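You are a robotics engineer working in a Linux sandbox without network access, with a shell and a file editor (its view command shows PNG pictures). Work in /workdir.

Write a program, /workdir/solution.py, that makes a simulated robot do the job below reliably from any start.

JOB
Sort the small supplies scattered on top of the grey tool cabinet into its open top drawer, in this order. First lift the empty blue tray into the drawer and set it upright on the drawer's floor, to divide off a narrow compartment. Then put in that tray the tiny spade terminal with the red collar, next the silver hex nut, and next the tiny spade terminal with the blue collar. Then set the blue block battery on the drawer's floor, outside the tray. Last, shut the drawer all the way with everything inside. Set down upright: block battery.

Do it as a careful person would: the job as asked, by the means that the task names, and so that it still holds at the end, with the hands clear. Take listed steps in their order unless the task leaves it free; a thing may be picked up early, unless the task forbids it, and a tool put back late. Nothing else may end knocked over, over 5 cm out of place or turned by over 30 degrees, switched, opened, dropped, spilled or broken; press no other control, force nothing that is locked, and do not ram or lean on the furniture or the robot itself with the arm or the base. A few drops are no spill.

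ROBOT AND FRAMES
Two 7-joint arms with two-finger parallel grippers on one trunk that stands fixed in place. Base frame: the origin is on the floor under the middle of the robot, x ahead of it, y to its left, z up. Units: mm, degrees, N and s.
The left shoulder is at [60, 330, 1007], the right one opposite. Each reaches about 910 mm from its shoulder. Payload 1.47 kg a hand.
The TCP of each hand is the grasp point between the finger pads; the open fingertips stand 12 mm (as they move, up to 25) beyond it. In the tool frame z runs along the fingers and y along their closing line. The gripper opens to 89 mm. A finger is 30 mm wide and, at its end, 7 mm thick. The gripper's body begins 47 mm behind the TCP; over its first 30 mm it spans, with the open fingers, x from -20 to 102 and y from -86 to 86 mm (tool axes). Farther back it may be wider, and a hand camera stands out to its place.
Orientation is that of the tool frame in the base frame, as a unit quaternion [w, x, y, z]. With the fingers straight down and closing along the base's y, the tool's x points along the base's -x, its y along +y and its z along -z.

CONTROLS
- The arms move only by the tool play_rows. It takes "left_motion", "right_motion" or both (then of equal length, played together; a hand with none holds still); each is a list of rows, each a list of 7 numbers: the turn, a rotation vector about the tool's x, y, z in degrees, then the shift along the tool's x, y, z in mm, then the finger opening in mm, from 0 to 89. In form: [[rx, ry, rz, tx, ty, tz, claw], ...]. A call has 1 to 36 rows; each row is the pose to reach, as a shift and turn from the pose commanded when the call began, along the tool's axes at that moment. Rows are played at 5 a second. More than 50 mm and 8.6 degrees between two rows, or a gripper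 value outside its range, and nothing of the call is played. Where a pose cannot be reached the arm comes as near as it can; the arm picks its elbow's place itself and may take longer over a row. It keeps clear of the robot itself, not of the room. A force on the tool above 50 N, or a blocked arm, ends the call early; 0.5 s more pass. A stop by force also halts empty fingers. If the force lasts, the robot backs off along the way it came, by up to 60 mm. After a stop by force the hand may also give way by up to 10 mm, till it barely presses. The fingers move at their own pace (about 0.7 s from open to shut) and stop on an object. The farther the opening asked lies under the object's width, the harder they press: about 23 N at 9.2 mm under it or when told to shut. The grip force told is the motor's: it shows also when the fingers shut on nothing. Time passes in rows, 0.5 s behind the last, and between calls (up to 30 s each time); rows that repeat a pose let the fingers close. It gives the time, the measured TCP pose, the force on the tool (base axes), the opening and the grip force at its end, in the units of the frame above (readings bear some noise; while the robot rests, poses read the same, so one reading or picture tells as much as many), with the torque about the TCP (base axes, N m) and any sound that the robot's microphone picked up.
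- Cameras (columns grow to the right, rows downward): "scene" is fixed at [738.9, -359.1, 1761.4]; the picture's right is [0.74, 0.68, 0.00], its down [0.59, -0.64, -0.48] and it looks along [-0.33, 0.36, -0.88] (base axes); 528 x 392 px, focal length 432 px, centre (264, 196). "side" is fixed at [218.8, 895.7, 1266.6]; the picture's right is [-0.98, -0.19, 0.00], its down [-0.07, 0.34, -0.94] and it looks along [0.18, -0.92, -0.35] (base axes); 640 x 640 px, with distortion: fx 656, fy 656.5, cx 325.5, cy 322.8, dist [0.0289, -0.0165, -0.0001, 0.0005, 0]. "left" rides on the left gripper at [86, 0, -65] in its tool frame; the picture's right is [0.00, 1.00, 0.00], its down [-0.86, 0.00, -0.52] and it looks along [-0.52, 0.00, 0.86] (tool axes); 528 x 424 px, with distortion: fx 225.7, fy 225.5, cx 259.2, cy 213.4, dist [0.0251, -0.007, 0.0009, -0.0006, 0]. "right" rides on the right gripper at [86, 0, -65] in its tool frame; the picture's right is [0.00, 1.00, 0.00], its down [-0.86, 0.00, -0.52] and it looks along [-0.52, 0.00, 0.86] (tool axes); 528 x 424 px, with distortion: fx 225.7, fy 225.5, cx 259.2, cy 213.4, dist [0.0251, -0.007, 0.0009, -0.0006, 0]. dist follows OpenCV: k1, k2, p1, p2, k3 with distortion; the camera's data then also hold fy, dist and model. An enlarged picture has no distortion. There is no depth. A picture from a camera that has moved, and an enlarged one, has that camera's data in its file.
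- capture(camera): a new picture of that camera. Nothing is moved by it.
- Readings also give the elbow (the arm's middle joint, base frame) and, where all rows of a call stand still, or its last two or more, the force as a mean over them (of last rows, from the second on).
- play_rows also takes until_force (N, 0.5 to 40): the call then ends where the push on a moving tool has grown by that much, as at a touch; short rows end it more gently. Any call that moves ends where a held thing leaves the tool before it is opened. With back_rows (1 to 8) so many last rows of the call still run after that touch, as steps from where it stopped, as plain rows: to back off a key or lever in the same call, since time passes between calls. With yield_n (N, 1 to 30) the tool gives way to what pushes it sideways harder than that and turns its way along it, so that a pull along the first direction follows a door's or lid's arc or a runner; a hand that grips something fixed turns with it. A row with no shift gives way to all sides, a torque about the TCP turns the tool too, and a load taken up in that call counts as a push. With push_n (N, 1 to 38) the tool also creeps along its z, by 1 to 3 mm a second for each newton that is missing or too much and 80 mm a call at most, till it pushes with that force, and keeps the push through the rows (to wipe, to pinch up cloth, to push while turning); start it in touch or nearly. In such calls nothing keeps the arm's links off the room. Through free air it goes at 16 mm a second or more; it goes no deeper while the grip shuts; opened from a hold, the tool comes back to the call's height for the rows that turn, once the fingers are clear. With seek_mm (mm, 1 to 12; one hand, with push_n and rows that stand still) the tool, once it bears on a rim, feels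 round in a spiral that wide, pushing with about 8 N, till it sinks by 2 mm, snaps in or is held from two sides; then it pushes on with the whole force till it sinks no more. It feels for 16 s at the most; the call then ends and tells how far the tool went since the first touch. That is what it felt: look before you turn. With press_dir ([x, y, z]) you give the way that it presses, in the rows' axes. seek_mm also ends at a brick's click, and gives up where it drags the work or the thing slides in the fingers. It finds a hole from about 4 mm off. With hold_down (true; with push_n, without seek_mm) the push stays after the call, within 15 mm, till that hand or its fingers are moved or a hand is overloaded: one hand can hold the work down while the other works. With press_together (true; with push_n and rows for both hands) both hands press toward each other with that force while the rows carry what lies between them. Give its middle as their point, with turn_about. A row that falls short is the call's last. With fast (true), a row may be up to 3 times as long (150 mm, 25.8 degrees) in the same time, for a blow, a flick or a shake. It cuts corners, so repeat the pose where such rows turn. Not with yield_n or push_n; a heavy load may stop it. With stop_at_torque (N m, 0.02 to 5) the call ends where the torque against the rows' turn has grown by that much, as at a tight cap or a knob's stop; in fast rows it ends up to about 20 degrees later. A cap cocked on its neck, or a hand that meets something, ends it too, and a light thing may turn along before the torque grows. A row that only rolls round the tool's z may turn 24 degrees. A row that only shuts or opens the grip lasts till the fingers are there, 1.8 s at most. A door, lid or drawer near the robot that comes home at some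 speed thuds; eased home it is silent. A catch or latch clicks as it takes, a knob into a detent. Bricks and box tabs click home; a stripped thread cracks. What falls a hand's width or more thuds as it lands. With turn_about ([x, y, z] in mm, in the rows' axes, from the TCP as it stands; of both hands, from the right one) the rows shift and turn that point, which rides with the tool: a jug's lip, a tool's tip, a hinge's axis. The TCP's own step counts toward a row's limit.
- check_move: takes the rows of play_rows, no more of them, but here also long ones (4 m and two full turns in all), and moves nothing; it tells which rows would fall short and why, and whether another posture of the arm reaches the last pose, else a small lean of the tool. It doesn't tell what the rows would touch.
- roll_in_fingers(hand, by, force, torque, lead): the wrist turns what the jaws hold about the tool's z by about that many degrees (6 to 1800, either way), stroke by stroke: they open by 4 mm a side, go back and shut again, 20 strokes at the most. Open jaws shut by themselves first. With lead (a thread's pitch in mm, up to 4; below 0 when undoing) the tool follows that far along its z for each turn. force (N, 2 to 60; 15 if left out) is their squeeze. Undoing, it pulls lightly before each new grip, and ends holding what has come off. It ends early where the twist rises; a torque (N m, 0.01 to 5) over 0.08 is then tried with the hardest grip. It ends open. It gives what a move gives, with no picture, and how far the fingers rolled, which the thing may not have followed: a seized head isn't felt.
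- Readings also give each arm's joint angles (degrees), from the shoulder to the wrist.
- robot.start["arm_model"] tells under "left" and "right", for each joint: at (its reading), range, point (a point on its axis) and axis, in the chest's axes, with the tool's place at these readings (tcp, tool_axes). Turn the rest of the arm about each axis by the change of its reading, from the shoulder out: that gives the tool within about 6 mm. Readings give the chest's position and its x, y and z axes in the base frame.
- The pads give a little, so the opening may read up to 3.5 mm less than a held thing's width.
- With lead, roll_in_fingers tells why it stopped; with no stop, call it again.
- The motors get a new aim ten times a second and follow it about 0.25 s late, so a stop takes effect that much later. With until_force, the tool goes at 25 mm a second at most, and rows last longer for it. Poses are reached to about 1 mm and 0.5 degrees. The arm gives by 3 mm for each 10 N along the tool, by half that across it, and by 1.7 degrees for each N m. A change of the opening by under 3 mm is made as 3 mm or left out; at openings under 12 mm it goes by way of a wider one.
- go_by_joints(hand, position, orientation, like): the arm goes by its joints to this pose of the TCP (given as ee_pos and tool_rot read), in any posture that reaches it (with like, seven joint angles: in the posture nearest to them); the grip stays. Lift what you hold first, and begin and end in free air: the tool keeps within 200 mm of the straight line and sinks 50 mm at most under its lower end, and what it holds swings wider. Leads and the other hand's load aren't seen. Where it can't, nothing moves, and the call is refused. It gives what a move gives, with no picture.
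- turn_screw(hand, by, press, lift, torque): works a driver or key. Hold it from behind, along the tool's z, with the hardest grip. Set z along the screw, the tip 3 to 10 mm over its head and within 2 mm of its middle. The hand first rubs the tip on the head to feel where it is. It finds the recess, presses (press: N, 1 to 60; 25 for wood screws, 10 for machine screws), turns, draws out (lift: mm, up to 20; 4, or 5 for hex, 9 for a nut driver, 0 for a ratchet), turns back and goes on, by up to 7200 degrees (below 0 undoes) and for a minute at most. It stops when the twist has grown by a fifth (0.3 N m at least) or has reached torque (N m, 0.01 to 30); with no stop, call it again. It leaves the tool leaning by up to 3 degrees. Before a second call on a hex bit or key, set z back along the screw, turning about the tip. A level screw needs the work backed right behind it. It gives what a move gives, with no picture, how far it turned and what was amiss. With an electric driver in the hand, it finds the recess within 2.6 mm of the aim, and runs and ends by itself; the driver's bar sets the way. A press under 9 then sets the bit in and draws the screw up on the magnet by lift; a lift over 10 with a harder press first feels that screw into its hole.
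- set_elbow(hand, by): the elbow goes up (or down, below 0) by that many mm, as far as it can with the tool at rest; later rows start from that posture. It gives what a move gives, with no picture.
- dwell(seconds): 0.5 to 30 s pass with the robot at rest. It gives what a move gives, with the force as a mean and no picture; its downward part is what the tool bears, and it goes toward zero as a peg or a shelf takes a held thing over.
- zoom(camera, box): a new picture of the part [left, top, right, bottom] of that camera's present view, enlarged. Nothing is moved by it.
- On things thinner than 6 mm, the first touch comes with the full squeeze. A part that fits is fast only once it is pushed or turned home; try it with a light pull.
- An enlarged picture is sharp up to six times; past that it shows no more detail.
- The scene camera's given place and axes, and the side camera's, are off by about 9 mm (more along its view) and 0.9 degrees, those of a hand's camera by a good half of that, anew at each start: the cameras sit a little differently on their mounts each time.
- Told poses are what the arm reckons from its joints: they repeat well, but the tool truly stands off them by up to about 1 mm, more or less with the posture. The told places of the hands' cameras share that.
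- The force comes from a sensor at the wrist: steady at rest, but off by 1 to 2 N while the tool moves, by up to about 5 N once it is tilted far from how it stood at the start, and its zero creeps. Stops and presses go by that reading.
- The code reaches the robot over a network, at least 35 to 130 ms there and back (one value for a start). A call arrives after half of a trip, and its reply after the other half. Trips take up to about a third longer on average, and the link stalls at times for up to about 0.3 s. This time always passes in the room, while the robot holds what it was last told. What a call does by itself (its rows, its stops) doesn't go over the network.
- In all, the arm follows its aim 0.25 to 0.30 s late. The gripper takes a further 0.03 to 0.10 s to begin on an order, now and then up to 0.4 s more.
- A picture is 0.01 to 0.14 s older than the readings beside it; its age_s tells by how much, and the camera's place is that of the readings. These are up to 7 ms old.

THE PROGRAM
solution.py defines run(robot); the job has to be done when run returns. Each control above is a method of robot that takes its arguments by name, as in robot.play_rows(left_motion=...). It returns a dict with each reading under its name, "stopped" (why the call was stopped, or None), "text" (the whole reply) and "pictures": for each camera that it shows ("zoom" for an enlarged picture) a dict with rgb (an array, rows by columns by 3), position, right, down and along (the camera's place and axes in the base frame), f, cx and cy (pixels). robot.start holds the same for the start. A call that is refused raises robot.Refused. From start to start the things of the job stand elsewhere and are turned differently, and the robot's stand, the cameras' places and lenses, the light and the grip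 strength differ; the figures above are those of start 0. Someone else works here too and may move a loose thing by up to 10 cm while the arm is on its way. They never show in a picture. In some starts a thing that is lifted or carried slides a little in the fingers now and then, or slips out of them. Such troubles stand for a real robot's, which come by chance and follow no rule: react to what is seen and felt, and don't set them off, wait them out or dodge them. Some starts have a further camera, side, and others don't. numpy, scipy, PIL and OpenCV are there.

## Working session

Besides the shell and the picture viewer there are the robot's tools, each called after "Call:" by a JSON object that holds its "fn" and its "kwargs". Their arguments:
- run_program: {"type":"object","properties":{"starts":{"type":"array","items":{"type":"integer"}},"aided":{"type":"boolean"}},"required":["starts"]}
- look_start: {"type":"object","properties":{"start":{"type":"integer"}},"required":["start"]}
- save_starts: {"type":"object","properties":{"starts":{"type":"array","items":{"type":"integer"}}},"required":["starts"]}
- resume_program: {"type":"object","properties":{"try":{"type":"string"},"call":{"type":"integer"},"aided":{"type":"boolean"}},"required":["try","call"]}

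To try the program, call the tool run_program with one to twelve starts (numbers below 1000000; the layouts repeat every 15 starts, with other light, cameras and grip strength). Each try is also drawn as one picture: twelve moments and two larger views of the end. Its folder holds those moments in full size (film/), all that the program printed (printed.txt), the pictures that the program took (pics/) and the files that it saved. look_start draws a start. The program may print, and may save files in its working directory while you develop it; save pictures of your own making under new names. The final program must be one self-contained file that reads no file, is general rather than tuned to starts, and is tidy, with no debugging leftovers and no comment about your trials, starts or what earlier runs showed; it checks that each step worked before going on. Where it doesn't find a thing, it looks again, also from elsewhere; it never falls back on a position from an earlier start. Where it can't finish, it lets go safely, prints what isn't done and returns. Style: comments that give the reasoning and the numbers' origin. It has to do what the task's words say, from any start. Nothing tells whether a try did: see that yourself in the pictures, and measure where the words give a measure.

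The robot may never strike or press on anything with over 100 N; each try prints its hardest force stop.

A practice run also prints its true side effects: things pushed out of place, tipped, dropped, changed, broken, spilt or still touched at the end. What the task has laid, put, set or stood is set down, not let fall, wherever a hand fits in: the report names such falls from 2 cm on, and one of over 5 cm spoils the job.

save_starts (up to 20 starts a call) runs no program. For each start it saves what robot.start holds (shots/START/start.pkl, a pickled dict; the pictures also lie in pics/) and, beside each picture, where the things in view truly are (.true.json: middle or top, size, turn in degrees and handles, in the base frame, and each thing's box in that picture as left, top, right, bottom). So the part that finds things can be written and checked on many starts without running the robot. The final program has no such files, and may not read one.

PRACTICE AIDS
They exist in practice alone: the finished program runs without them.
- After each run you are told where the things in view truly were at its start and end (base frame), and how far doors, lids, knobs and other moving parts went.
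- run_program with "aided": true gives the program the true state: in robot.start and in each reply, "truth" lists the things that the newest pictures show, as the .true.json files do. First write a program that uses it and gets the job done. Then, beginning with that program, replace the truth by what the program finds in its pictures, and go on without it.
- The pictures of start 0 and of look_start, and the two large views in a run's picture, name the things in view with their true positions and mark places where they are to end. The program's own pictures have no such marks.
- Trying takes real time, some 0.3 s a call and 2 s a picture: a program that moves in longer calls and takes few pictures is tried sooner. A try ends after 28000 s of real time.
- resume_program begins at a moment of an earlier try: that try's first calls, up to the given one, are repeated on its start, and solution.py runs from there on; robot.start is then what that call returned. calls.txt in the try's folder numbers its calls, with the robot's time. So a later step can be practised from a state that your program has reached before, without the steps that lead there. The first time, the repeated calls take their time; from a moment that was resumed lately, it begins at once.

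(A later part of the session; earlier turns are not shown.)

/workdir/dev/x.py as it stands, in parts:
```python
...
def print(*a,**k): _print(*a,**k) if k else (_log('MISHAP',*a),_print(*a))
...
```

Call:
{"fn": "run_program", "kwargs": {"starts": [54,55,56,57,58,59,60,61,62,63,64,65]}}

```text
start 54: the program ran to its end; ended at 531 s after 277 calls; force stops 0; side effects: none; picture: runs/033_start54/film.png
truly, at the start (base frame, mm): small parts tray middle [594.0, 68.0, 971.0], turned 141.0 degrees; top tool cabinet drawer inside top [431.0, 60.0, 799.0], turned -90.0 degrees; red spade terminal middle [444.0, 318.0, 962.0], turned -107.0 degrees; hex nut middle [646.0, 168.0, 962.0], turned -32.0 degrees; blue spade terminal middle [539.0, -80.0, 962.0], turned 96.0 degrees; block battery middle [483.0, 42.0, 984.0], turned 127.0 degrees; top tool cabinet drawer middle [331.0, 60.0, 841.0], slid to 200.0 (shut 0.0, open 375.0); marker pen middle [321.0, -73.0, 808.0], turned -109.0 degrees; kitchen scale tare button middle [626.0, 236.0, 979.0], slid to -0.0 (shut 0.0, open 2.0); hex key set middle [370.0, 115.0, 813.0], turned -72.0 degrees
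truly, at the end (base frame, mm): small parts tray middle [481.0, 48.0, 810.0], turned -90.0 degrees; red spade terminal middle [480.0, 12.0, 805.0], turned -178.0 degrees; hex nut middle [492.0, 49.0, 805.0], turned 60.0 degrees; blue spade terminal middle [491.0, 86.0, 805.0], turned 5.0 degrees; block battery middle [572.0, -137.0, 823.0], turned 0.0 degrees; top tool cabinet drawer middle [531.0, 60.0, 841.0], slid to -0.0 (shut 0.0, open 375.0); alcohol bottle cap middle [600.0, 560.0, 968.0], turned -110.0 degrees; kitchen scale tare button middle [626.0, 236.0, 979.0], slid to -0.0 (shut 0.0, open 2.0); kitchen scale middle [710.0, 294.0, 969.0], turned -88.0 degrees
truly, parts that move: top tool cabinet drawer slides from 0 (shut) to 375 (open) mm: 200 at the start, -0 to 250.1 on the way, -0 at the end; kitchen scale tare button slides from 0 (shut) to 2 (open) mm: -0 at the start, -0 to -0 on the way, -0 at the end; second tool cabinet drawer slides from 0 (shut) to 375 (open) mm: 0 at the start, 0 to 0 on the way, 0 at the end; third tool cabinet drawer slides from 0 (shut) to 375 (open) mm: 0 at the start, 0 to 0 on the way, 0 at the end
battery: stopped in row 21 (left hand): the held thing left the tool; the commanded pose is now the measured one
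battery: it is no longer where it was seen
battery: stopped in row 19 (right hand): the held thing left the tool; the commanded pose is now the measured one
Done: everything is in the drawer, and the drawer is shut.

start 55: the program ran to its end; ended at 356 s after 191 calls; force stops 0; side effects: none; picture: runs/033_start55/film.png
truly, at the start (base frame, mm): small parts tray middle [620.0, -35.0, 971.0], turned 20.0 degrees; top tool cabinet drawer inside top [431.0, 60.0, 799.0], turned -90.0 degrees; red spade terminal middle [447.0, -46.0, 962.0], turned 25.0 degrees; hex nut middle [440.0, 164.0, 962.0], turned 170.0 degrees; blue spade terminal middle [443.0, -86.0, 962.0], turned -125.0 degrees; block battery middle [711.0, -241.0, 984.0], turned 95.0 degrees; top tool cabinet drawer middle [331.0, 60.0, 841.0], slid to 200.0 (shut 0.0, open 375.0); kitchen scale tare button middle [626.0, 74.0, 979.0], slid to -0.0 (shut 0.0, open 2.0); tape measure middle [334.0, 273.0, 832.0], turned -105.0 degrees
truly, at the end (base frame, mm): small parts tray middle [486.0, 51.0, 810.0], turned 90.0 degrees; red spade terminal middle [491.0, 86.0, 805.0], turned 2.0 degrees; hex nut middle [492.0, 50.0, 805.0], turned -178.0 degrees; blue spade terminal middle [479.0, 12.0, 805.0], turned -176.0 degrees; block battery middle [522.0, 202.0, 823.0], turned -180.0 degrees; top tool cabinet drawer middle [531.0, 60.0, 841.0], slid to -0.0 (shut 0.0, open 375.0)
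truly, parts that move: top tool cabinet drawer slides from 0 (shut) to 375 (open) mm: 200 at the start, -0 to 200 on the way, -0 at the end; kitchen scale tare button slides from 0 (shut) to 2 (open) mm: -0 at the start, -0 to -0 on the way, -0 at the end; second tool cabinet drawer slides from 0 (shut) to 375 (open) mm: 0 at the start, 0 to 0 on the way, 0 at the end; third tool cabinet drawer slides from 0 (shut) to 375 (open) mm: 0 at the start, 0 to 0 on the way, 0 at the end
Done: everything is in the drawer, and the drawer is shut.

start 56: the program ran to its end; ended at 430 s after 227 calls; force stops 0; side effects: none; picture: runs/033_start56/film.png
truly, at the start (base frame, mm): small parts tray middle [543.0, 71.0, 971.0], turned 153.0 degrees; top tool cabinet drawer inside top [431.0, 60.0, 799.0], turned -90.0 degrees; red spade terminal middle [551.0, 213.0, 962.0], turned 61.0 degrees; hex nut middle [640.0, 195.0, 962.0], turned 165.0 degrees; blue spade terminal middle [671.0, 183.0, 962.0], turned 101.0 degrees; block battery middle [549.0, 173.0, 984.0], turned 9.0 degrees; top tool cabinet drawer middle [331.0, 60.0, 841.0], slid to 200.0 (shut 0.0, open 375.0); kitchen scale tare button middle [626.0, 256.0, 979.0], slid to -0.0 (shut 0.0, open 2.0); marker pen middle [321.0, -73.0, 808.0], turned -109.0 degrees; kitchen scale middle [710.0, 314.0, 969.0], turned -88.0 degrees; tape measure middle [334.0, 273.0, 832.0], turned -105.0 degrees; alcohol bottle cap middle [600.0, 560.0, 968.0], turned -110.0 degrees; hex key set middle [370.0, 115.0, 813.0], turned -72.0 degrees; alcohol bottle middle [600.0, 560.0, 916.0], turned -110.0 degrees
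truly, at the end (base frame, mm): small parts tray middle [486.0, 52.0, 810.0], turned -90.0 degrees; red spade terminal middle [495.0, 74.0, 805.0], turned -177.0 degrees; hex nut middle [492.0, 40.0, 805.0], turned -180.0 degrees; blue spade terminal middle [498.0, 14.0, 805.0], turned 88.0 degrees; block battery middle [521.0, 201.0, 823.0], turned 90.0 degrees; top tool cabinet drawer middle [531.0, 60.0, 841.0], slid to -0.0 (shut 0.0, open 375.0); kitchen scale tare button middle [626.0, 256.0, 979.0], slid to -0.0 (shut 0.0, open 2.0); alcohol bottle cap middle [600.0, 560.0, 968.0], turned -110.0 degrees; kitchen scale middle [710.0, 314.0, 969.0], turned -88.0 degrees
truly, parts that move: top tool cabinet drawer slides from 0 (shut) to 375 (open) mm: 200 at the start, -0 to 200 on the way, -0 at the end; kitchen scale tare button slides from 0 (shut) to 2 (open) mm: -0 at the start, -0 to -0 on the way, -0 at the end; second tool cabinet drawer slides from 0 (shut) to 375 (open) mm: 0 at the start, 0 to 0 on the way, 0 at the end; third tool cabinet drawer slides from 0 (shut) to 375 (open) mm: 0 at the start, 0 to 0 on the way, 0 at the end
tray: stopped in row 7 (left hand): the held thing left the tool; the commanded pose is now the measured one
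blue terminal: stopped in row 10 (left hand): the held thing left the tool; the commanded pose is now the measured one
Done: everything is in the drawer, and the drawer is shut.

start 57: the program ran to its end; ended at 374 s after 190 calls; force stops 0; side effects: none; picture: runs/033_start57/film.png
truly, at the start (base frame, mm): small parts tray middle [543.0, -39.0, 971.0], turned 102.0 degrees; top tool cabinet drawer inside top [431.0, 60.0, 799.0], turned -90.0 degrees; red spade terminal middle [590.0, 339.0, 962.0], turned -64.0 degrees; hex nut middle [507.0, -168.0, 962.0], turned 165.0 degrees; blue spade terminal middle [432.0, -150.0, 962.0], turned -6.0 degrees; block battery middle [683.0, -40.0, 984.0], turned -114.0 degrees; top tool cabinet drawer middle [331.0, 60.0, 841.0], slid to 200.0 (shut 0.0, open 375.0); kitchen scale tare button middle [626.0, 137.0, 979.0], slid to -0.0 (shut 0.0, open 2.0); marker pen middle [321.0, -73.0, 808.0], turned -109.0 degrees; tape measure middle [334.0, 273.0, 832.0], turned -105.0 degrees; hex key set middle [370.0, 115.0, 813.0], turned -72.0 degrees; kitchen scale middle [710.0, 195.0, 969.0], turned -88.0 degrees
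truly, at the end (base frame, mm): small parts tray middle [481.0, 46.0, 810.0], turned -90.0 degrees; red spade terminal middle [491.0, 21.0, 805.0], turned 4.0 degrees; hex nut middle [491.0, 52.0, 805.0], turned 150.0 degrees; blue spade terminal middle [483.0, 80.0, 805.0], turned -1.0 degrees; block battery middle [519.0, 203.0, 823.0], turned -90.0 degrees; top tool cabinet drawer middle [531.0, 60.0, 841.0], slid to -0.0 (shut 0.0, open 375.0); alcohol bottle cap middle [600.0, 560.0, 968.0], turned -110.0 degrees
truly, parts that move: top tool cabinet drawer slides from 0 (shut) to 375 (open) mm: 200 at the start, -0 to 200 on the way, -0 at the end; kitchen scale tare button slides from 0 (shut) to 2 (open) mm: -0 at the start, -0 to -0 on the way, -0 at the end; second tool cabinet drawer slides from 0 (shut) to 375 (open) mm: 0 at the start, 0 to 0 on the way, 0 at the end; third tool cabinet drawer slides from 0 (shut) to 375 (open) mm: 0 at the start, 0 to 0 on the way, 0 at the end
Done: everything is in the drawer, and the drawer is shut.

start 58: the program ran to its end; ended at 363 s after 192 calls; force stops 0; side effects: none; picture: runs/033_start58/film.png
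truly, at the start (base frame, mm): small parts tray middle [608.0, -186.0, 971.0], turned 95.0 degrees; top tool cabinet drawer inside top [431.0, 60.0, 799.0], turned -90.0 degrees; red spade terminal middle [677.0, -13.0, 962.0], turned 24.0 degrees; hex nut middle [447.0, -76.0, 962.0], turned 84.0 degrees; blue spade terminal middle [526.0, 120.0, 962.0], turned -133.0 degrees; block battery middle [723.0, -111.0, 984.0], turned 73.0 degrees; top tool cabinet drawer middle [331.0, 60.0, 841.0], slid to 200.0 (shut 0.0, open 375.0); kitchen scale tare button middle [626.0, 109.0, 979.0], slid to -0.0 (shut 0.0, open 2.0); marker pen middle [321.0, -73.0, 808.0], turned -109.0 degrees; tape measure middle [334.0, 273.0, 832.0], turned -105.0 degrees; hex key set middle [370.0, 115.0, 813.0], turned -72.0 degrees; flat screwdriver middle [533.0, -53.0, 814.0], turned -70.0 degrees; kitchen scale middle [710.0, 167.0, 969.0], turned -88.0 degrees
truly, at the end (base frame, mm): small parts tray middle [487.0, 56.0, 810.0], turned -90.0 degrees; red spade terminal middle [489.0, 88.0, 805.0], turned 0.0 degrees; hex nut middle [484.0, 57.0, 805.0], turned 83.0 degrees; blue spade terminal middle [492.0, 20.0, 805.0], turned -178.0 degrees; block battery middle [512.0, 202.0, 823.0], turned 90.0 degrees; top tool cabinet drawer middle [531.0, 60.0, 841.0], slid to -0.0 (shut 0.0, open 375.0); alcohol bottle cap middle [600.0, 560.0, 968.0], turned -110.0 degrees
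truly, parts that move: top tool cabinet drawer slides from 0 (shut) to 375 (open) mm: 200 at the start, -0 to 200 on the way, -0 at the end; kitchen scale tare button slides from 0 (shut) to 2 (open) mm: -0 at the start, -0 to -0 on the way, -0 at the end; second tool cabinet drawer slides from 0 (shut) to 375 (open) mm: 0 at the start, 0 to 0 on the way, 0 at the end; third tool cabinet drawer slides from 0 (shut) to 375 (open) mm: 0 at the start, 0 to 0 on the way, 0 at the end
Done: everything is in the drawer, and the drawer is shut.

start 59: the program ran to its end; ended at 377 s after 194 calls; force stops 0; side effects: none; picture: runs/033_start59/film.png
truly, at the start (base frame, mm): small parts tray middle [701.0, -169.0, 971.0], turned 26.0 degrees; top tool cabinet drawer inside top [431.0, 10.0, 799.0], turned -90.0 degrees; red spade terminal middle [639.0, -50.0, 962.0], turned -76.0 degrees; hex nut middle [518.0, 122.0, 962.0], turned -100.0 degrees; blue spade terminal middle [588.0, 60.0, 962.0], turned 174.0 degrees; block battery middle [758.0, -34.0, 984.0], turned 171.0 degrees; top tool cabinet drawer middle [331.0, 10.0, 841.0], slid to 200.0 (shut 0.0, open 375.0); kitchen scale tare button middle [657.0, 152.0, 979.0], slid to -0.0 (shut 0.0, open 2.0); tape measure middle [334.0, 223.0, 832.0], turned -105.0 degrees; hex key set middle [370.0, 65.0, 813.0], turned -72.0 degrees; marker pen middle [321.0, -123.0, 808.0], turned -109.0 degrees
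truly, at the end (base frame, mm): small parts tray middle [482.0, -2.0, 810.0], turned -90.0 degrees; red spade terminal middle [492.0, -32.0, 805.0], turned 180.0 degrees; hex nut middle [494.0, -2.0, 805.0], turned -59.0 degrees; blue spade terminal middle [494.0, 25.0, 805.0], turned 179.0 degrees; block battery middle [467.0, 134.0, 823.0], turned 0.0 degrees; top tool cabinet drawer middle [531.0, 10.0, 841.0], slid to -0.0 (shut 0.0, open 375.0); alcohol bottle middle [600.0, 510.0, 916.0], turned -110.0 degrees
truly, parts that move: top tool cabinet drawer slides from 0 (shut) to 375 (open) mm: 200 at the start, -0 to 200 on the way, -0 at the end; kitchen scale tare button slides from 0 (shut) to 2 (open) mm: -0 at the start, -0 to -0 on the way, -0 at the end; second tool cabinet drawer slides from 0 (shut) to 375 (open) mm: 0 at the start, 0 to 0 on the way, 0 at the end; third tool cabinet drawer slides from 0 (shut) to 375 (open) mm: 0 at the start, 0 to 0 on the way, 0 at the end
Done: everything is in the drawer, and the drawer is shut.

start 60: the program ran to its end; ended at 363 s after 194 calls; force stops 0; side effects: none; picture: runs/033_start60/film.png
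truly, at the start (base frame, mm): small parts tray middle [645.0, -172.0, 971.0], turned -86.0 degrees; top tool cabinet drawer inside top [431.0, 60.0, 799.0], turned -90.0 degrees; red spade terminal middle [691.0, -38.0, 962.0], turned -138.0 degrees; hex nut middle [541.0, -165.0, 962.0], turned -175.0 degrees; blue spade terminal middle [566.0, 22.0, 962.0], turned -131.0 degrees; block battery middle [446.0, -210.0, 984.0], turned 24.0 degrees; top tool cabinet drawer middle [331.0, 60.0, 841.0], slid to 200.0 (shut 0.0, open 375.0); kitchen scale tare button middle [626.0, 75.0, 979.0], slid to -0.0 (shut 0.0, open 2.0); hex key set middle [370.0, 115.0, 813.0], turned -72.0 degrees; kitchen scale middle [710.0, 133.0, 969.0], turned -88.0 degrees; tape measure middle [334.0, 273.0, 832.0], turned -105.0 degrees; marker pen middle [321.0, -73.0, 808.0], turned -109.0 degrees
truly, at the end (base frame, mm): small parts tray middle [487.0, 53.0, 810.0], turned 90.0 degrees; red spade terminal middle [481.0, 87.0, 805.0], turned -175.0 degrees; hex nut middle [491.0, 54.0, 805.0], turned -178.0 degrees; blue spade terminal middle [496.0, 24.0, 805.0], turned -180.0 degrees; block battery middle [516.0, 200.0, 823.0], turned 90.0 degrees; top tool cabinet drawer middle [531.0, 60.0, 841.0], slid to -0.0 (shut 0.0, open 375.0)
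truly, parts that move: top tool cabinet drawer slides from 0 (shut) to 375 (open) mm: 200 at the start, -0 to 200 on the way, -0 at the end; kitchen scale tare button slides from 0 (shut) to 2 (open) mm: -0 at the start, -0 to -0 on the way, -0 at the end; second tool cabinet drawer slides from 0 (shut) to 375 (open) mm: 0 at the start, 0 to 0 on the way, 0 at the end
Done: everything is in the drawer, and the drawer is shut.

start 61: the program ran to its end; ended at 376 s after 198 calls; force stops 0; side effects: none; picture: runs/033_start61/film.png
truly, at the start (base frame, mm): small parts tray middle [618.0, 32.0, 971.0], turned -98.0 degrees; top tool cabinet drawer inside top [431.0, 60.0, 799.0], turned -90.0 degrees; red spade terminal middle [462.0, -7.0, 962.0], turned 81.0 degrees; hex nut middle [505.0, -49.0, 962.0], turned -5.0 degrees; blue spade terminal middle [539.0, -14.0, 962.0], turned -109.0 degrees; block battery middle [449.0, 148.0, 984.0], turned -143.0 degrees; top tool cabinet drawer middle [331.0, 60.0, 841.0], slid to 200.0 (shut 0.0, open 375.0); kitchen scale tare button middle [626.0, 231.0, 979.0], slid to -0.0 (shut 0.0, open 2.0); tape measure middle [334.0, 273.0, 832.0], turned -105.0 degrees; marker pen middle [321.0, -73.0, 808.0], turned -109.0 degrees; hex key set middle [370.0, 115.0, 813.0], turned -72.0 degrees
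truly, at the end (base frame, mm): small parts tray middle [482.0, 41.0, 810.0], turned 90.0 degrees; red spade terminal middle [490.0, 11.0, 805.0], turned 0.0 degrees; hex nut middle [492.0, 41.0, 805.0], turned -35.0 degrees; blue spade terminal middle [491.0, 73.0, 805.0], turned 180.0 degrees; block battery middle [516.0, 201.0, 823.0], turned -90.0 degrees; top tool cabinet drawer middle [531.0, 60.0, 841.0], slid to -0.0 (shut 0.0, open 375.0); alcohol bottle cap middle [600.0, 560.0, 968.0], turned -110.0 degrees; kitchen scale tare button middle [626.0, 231.0, 979.0], slid to -0.0 (shut 0.0, open 2.0); kitchen scale middle [710.0, 289.0, 969.0], turned -88.0 degrees
truly, parts that move: top tool cabinet drawer slides from 0 (shut) to 375 (open) mm: 200 at the start, -0 to 200 on the way, -0 at the end; kitchen scale tare button slides from 0 (shut) to 2 (open) mm: -0 at the start, -0 to -0 on the way, -0 at the end; second tool cabinet drawer slides from 0 (shut) to 375 (open) mm: 0 at the start, 0 to 0 on the way, 0 at the end; third tool cabinet drawer slides from 0 (shut) to 375 (open) mm: 0 at the start, 0 to 0 on the way, 0 at the end
battery: it is no longer where it was seen
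Done: everything is in the drawer, and the drawer is shut.

start 62: the program ran to its end; ended at 362 s after 190 calls; force stops 0; side effects: none; picture: runs/033_start62/film.png
truly, at the start (base frame, mm): small parts tray middle [603.0, 150.0, 971.0], turned -2.0 degrees; top tool cabinet drawer inside top [431.0, 60.0, 799.0], turned -90.0 degrees; red spade terminal middle [501.0, 142.0, 962.0], turned 45.0 degrees; hex nut middle [553.0, 16.0, 962.0], turned 140.0 degrees; blue spade terminal middle [461.0, -87.0, 962.0], turned -80.0 degrees; block battery middle [502.0, -201.0, 984.0], turned 42.0 degrees; top tool cabinet drawer middle [331.0, 60.0, 841.0], slid to 200.0 (shut 0.0, open 375.0); kitchen scale tare button middle [626.0, 256.0, 979.0], slid to -0.0 (shut 0.0, open 2.0); tape measure middle [334.0, 273.0, 832.0], turned -105.0 degrees; hex key set middle [370.0, 115.0, 813.0], turned -72.0 degrees
truly, at the end (base frame, mm): small parts tray middle [483.0, 50.0, 810.0], turned 90.0 degrees; red spade terminal middle [493.0, 19.0, 805.0], turned 0.0 degrees; hex nut middle [494.0, 49.0, 805.0], turned -179.0 degrees; blue spade terminal middle [496.0, 80.0, 805.0], turned 179.0 degrees; block battery middle [521.0, 199.0, 823.0], turned 90.0 degrees; top tool cabinet drawer middle [531.0, 60.0, 841.0], slid to -0.0 (shut 0.0, open 375.0); kitchen scale tare button middle [626.0, 256.0, 979.0], slid to -0.0 (shut 0.0, open 2.0); alcohol bottle cap middle [600.0, 560.0, 968.0], turned -110.0 degrees; kitchen scale middle [710.0, 314.0, 969.0], turned -88.0 degrees
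truly, parts that move: top tool cabinet drawer slides from 0 (shut) to 375 (open) mm: 200 at the start, -0 to 200 on the way, -0 at the end; kitchen scale tare button slides from 0 (shut) to 2 (open) mm: -0 at the start, -0 to -0 on the way, -0 at the end; second tool cabinet drawer slides from 0 (shut) to 375 (open) mm: 0 at the start, 0 to 0 on the way, 0 at the end; third tool cabinet drawer slides from 0 (shut) to 375 (open) mm: 0 at the start, 0 to 0 on the way, 0 at the end
Done: everything is in the drawer, and the drawer is shut.

start 63: the program ran to its end; ended at 355 s after 191 calls; force stops 0; side effects: none; picture: runs/033_start63/film.png
truly, at the start (base frame, mm): small parts tray middle [637.0, -48.0, 971.0], turned 13.0 degrees; top tool cabinet drawer inside top [431.0, 60.0, 799.0], turned -90.0 degrees; red spade terminal middle [511.0, 45.0, 962.0], turned -27.0 degrees; hex nut middle [527.0, 155.0, 962.0], turned 26.0 degrees; blue spade terminal middle [595.0, -146.0, 962.0], turned 2.0 degrees; block battery middle [468.0, 18.0, 984.0], turned -16.0 degrees; top tool cabinet drawer middle [331.0, 60.0, 841.0], slid to 200.0 (shut 0.0, open 375.0)
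truly, at the end (base frame, mm): small parts tray middle [488.0, 56.0, 810.0], turned -91.0 degrees; red spade terminal middle [494.0, 33.0, 805.0], turned 5.0 degrees; hex nut middle [494.0, 65.0, 805.0], turned 43.0 degrees; blue spade terminal middle [497.0, 94.0, 805.0], turned 90.0 degrees; block battery middle [515.0, 201.0, 823.0], turned 90.0 degrees; top tool cabinet drawer middle [531.0, 60.0, 841.0], slid to -0.0 (shut 0.0, open 375.0); alcohol bottle cap middle [600.0, 560.0, 968.0], turned -110.0 degrees
truly, parts that move: top tool cabinet drawer slides from 0 (shut) to 375 (open) mm: 200 at the start, -0 to 200 on the way, -0 at the end; kitchen scale tare button slides from 0 (shut) to 2 (open) mm: -0 at the start, -0 to -0 on the way, -0 at the end; second tool cabinet drawer slides from 0 (shut) to 375 (open) mm: 0 at the start, 0 to 0 on the way, 0 at the end; third tool cabinet drawer slides from 0 (shut) to 375 (open) mm: 0 at the start, 0 to 0 on the way, 0 at the end
Done: everything is in the drawer, and the drawer is shut.

start 64: the program ran to its end; ended at 369 s after 191 calls; force stops 0; side effects: none; picture: runs/033_start64/film.png
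truly, at the start (base frame, mm): small parts tray middle [587.0, 6.0, 971.0], turned 9.0 degrees; top tool cabinet drawer inside top [431.0, 10.0, 799.0], turned -90.0 degrees; red spade terminal middle [515.0, 289.0, 962.0], turned 17.0 degrees; hex nut middle [456.0, -9.0, 962.0], turned -123.0 degrees; blue spade terminal middle [569.0, -99.0, 962.0], turned 10.0 degrees; block battery middle [699.0, -106.0, 984.0], turned 41.0 degrees; top tool cabinet drawer middle [331.0, 10.0, 841.0], slid to 200.0 (shut 0.0, open 375.0); kitchen scale tare button middle [578.0, 152.0, 979.0], slid to -0.0 (shut 0.0, open 2.0); marker pen middle [321.0, -123.0, 808.0], turned -109.0 degrees; kitchen scale middle [662.0, 210.0, 969.0], turned -88.0 degrees; tape measure middle [334.0, 223.0, 832.0], turned -105.0 degrees; flat screwdriver middle [533.0, -103.0, 814.0], turned -70.0 degrees; hex key set middle [370.0, 65.0, 813.0], turned -72.0 degrees
truly, at the end (base frame, mm): small parts tray middle [483.0, -2.0, 810.0], turned -90.0 degrees; red spade terminal middle [492.0, -26.0, 805.0], turned 1.0 degrees; hex nut middle [491.0, 5.0, 805.0], turned -118.0 degrees; blue spade terminal middle [489.0, 32.0, 805.0], turned -2.0 degrees; block battery middle [510.0, 151.0, 823.0], turned 90.0 degrees; top tool cabinet drawer middle [531.0, 10.0, 841.0], slid to -0.0 (shut 0.0, open 375.0); kitchen scale tare button middle [578.0, 152.0, 979.0], slid to -0.0 (shut 0.0, open 2.0); kitchen scale middle [662.0, 210.0, 969.0], turned -88.0 degrees
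truly, parts that move: top tool cabinet drawer slides from 0 (shut) to 375 (open) mm: 200 at the start, -0 to 200 on the way, -0 at the end; kitchen scale tare button slides from 0 (shut) to 2 (open) mm: -0 at the start, -0 to -0 on the way, -0 at the end; second tool cabinet drawer slides from 0 (shut) to 375 (open) mm: 0 at the start, 0 to 0 on the way, 0 at the end; third tool cabinet drawer slides from 0 (shut) to 375 (open) mm: 0 at the start, 0 to 0 on the way, 0 at the end
Done: everything is in the drawer, and the drawer is shut.

start 65: the program ran to its end; ended at 377 s after 194 calls; force stops 0; side effects: none; picture: runs/033_start65/film.png
truly, at the start (base frame, mm): small parts tray middle [635.0, -85.0, 971.0], turned 73.0 degrees; top tool cabinet drawer inside top [431.0, 60.0, 799.0], turned -90.0 degrees; red spade terminal middle [500.0, 148.0, 962.0], turned -100.0 degrees; hex nut middle [603.0, -194.0, 962.0], turned -29.0 degrees; blue spade terminal middle [528.0, -56.0, 962.0], turned 109.0 degrees; block battery middle [471.0, -185.0, 984.0], turned 48.0 degrees; top tool cabinet drawer middle [331.0, 60.0, 841.0], slid to 200.0 (shut 0.0, open 375.0); marker pen middle [321.0, -73.0, 808.0], turned -109.0 degrees; kitchen scale tare button middle [626.0, 43.0, 979.0], slid to -0.0 (shut 0.0, open 2.0)
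truly, at the end (base frame, mm): small parts tray middle [486.0, 47.0, 810.0], turned -90.0 degrees; red spade terminal middle [492.0, 23.0, 805.0], turned -1.0 degrees; hex nut middle [493.0, 55.0, 805.0], turned -60.0 degrees; blue spade terminal middle [488.0, 82.0, 805.0], turned 0.0 degrees; block battery middle [516.0, 200.0, 823.0], turned 90.0 degrees; top tool cabinet drawer middle [531.0, 60.0, 841.0], slid to -0.0 (shut 0.0, open 375.0)
truly, parts that move: top tool cabinet drawer slides from 0 (shut) to 375 (open) mm: 200 at the start, -0 to 200 on the way, -0 at the end; kitchen scale tare button slides from 0 (shut) to 2 (open) mm: -0 at the start, -0 to -0 on the way, -0 at the end; second tool cabinet drawer slides from 0 (shut) to 375 (open) mm: 0 at the start, 0 to 0 on the way, 0 at the end; third tool cabinet drawer slides from 0 (shut) to 375 (open) mm: 0 at the start, 0 to 0 on the way, 0 at the end
Done: everything is in the drawer, and the drawer is shut.
```

```bash
cd /workdir && cmp solution.py old/solution_033.py && echo same && wc -l solution.py && python3 -c "import ast;ast.parse(open('solution.py').read());print('parses')" && grep -nE "open\(|truth|pickle|imwrite|\.save\(|np\.load" solution.py; ls runs | tail -14; for s in 54 56; do echo "--- $s"; cat runs/033_start$s/printed.txt | head -30; done
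```

```text
same
1816 solution.py
parses
032_start46
032_start52
033_start54
033_start55
033_start56
033_start57
033_start58
033_start59
033_start60
033_start61
033_start62
033_start63
033_start64
033_start65
--- 54
battery: stopped in row 21 (left hand): the held thing left the tool; the commanded pose is now the measured one
battery: it is no longer where it was seen
battery: stopped in row 19 (right hand): the held thing left the tool; the commanded pose is now the measured one
Done: everything is in the drawer, and the drawer is shut.
--- 56
tray: stopped in row 7 (left hand): the held thing left the tool; the commanded pose is now the measured one
blue terminal: stopped in row 10 (left hand): the held thing left the tool; the commanded pose is now the measured one
Done: everything is in the drawer, and the drawer is shut.
```

View /workdir/runs/033_start54/film.png

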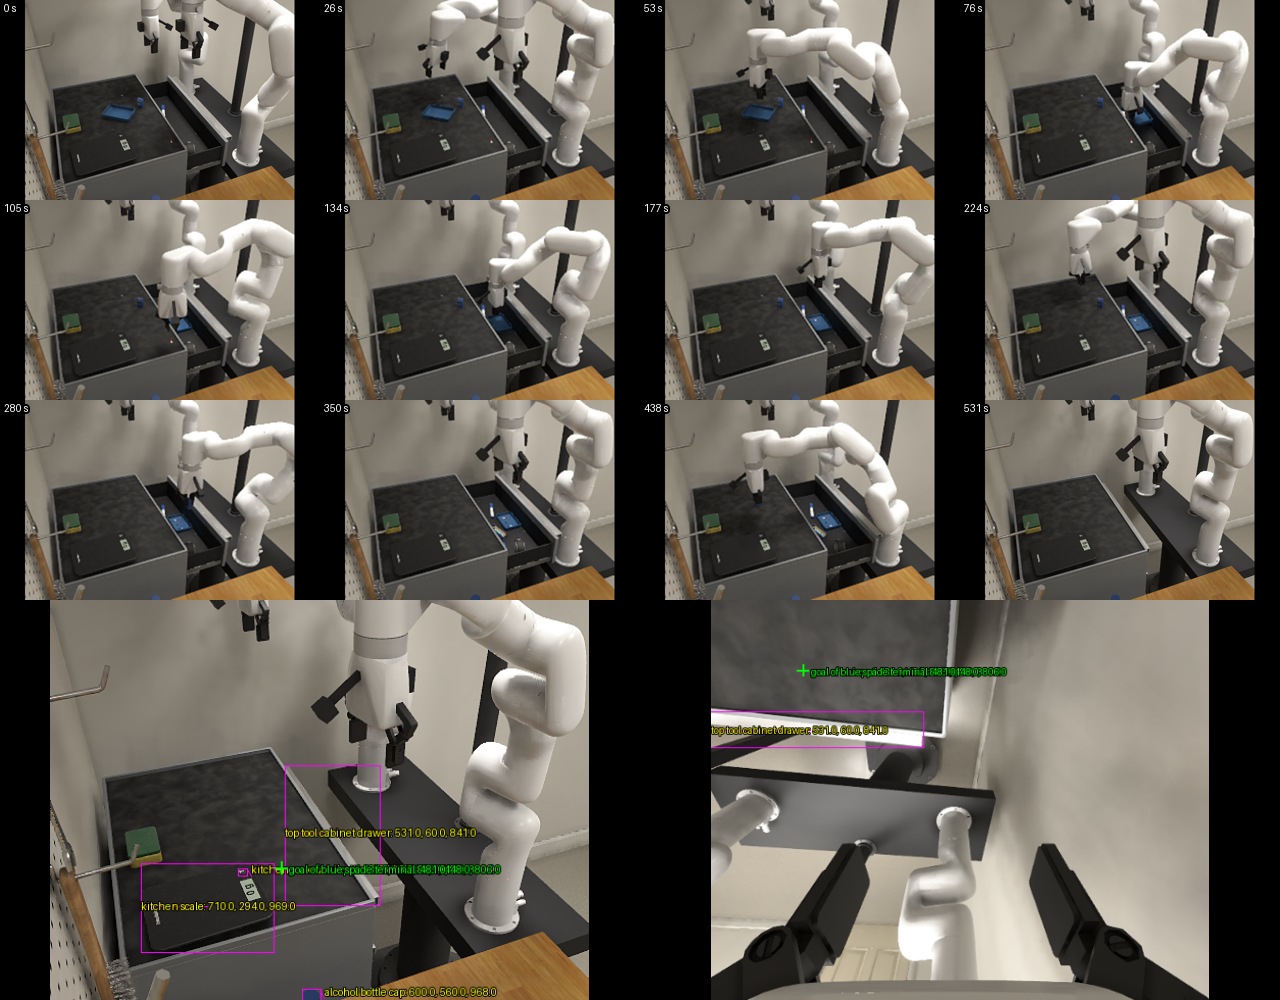

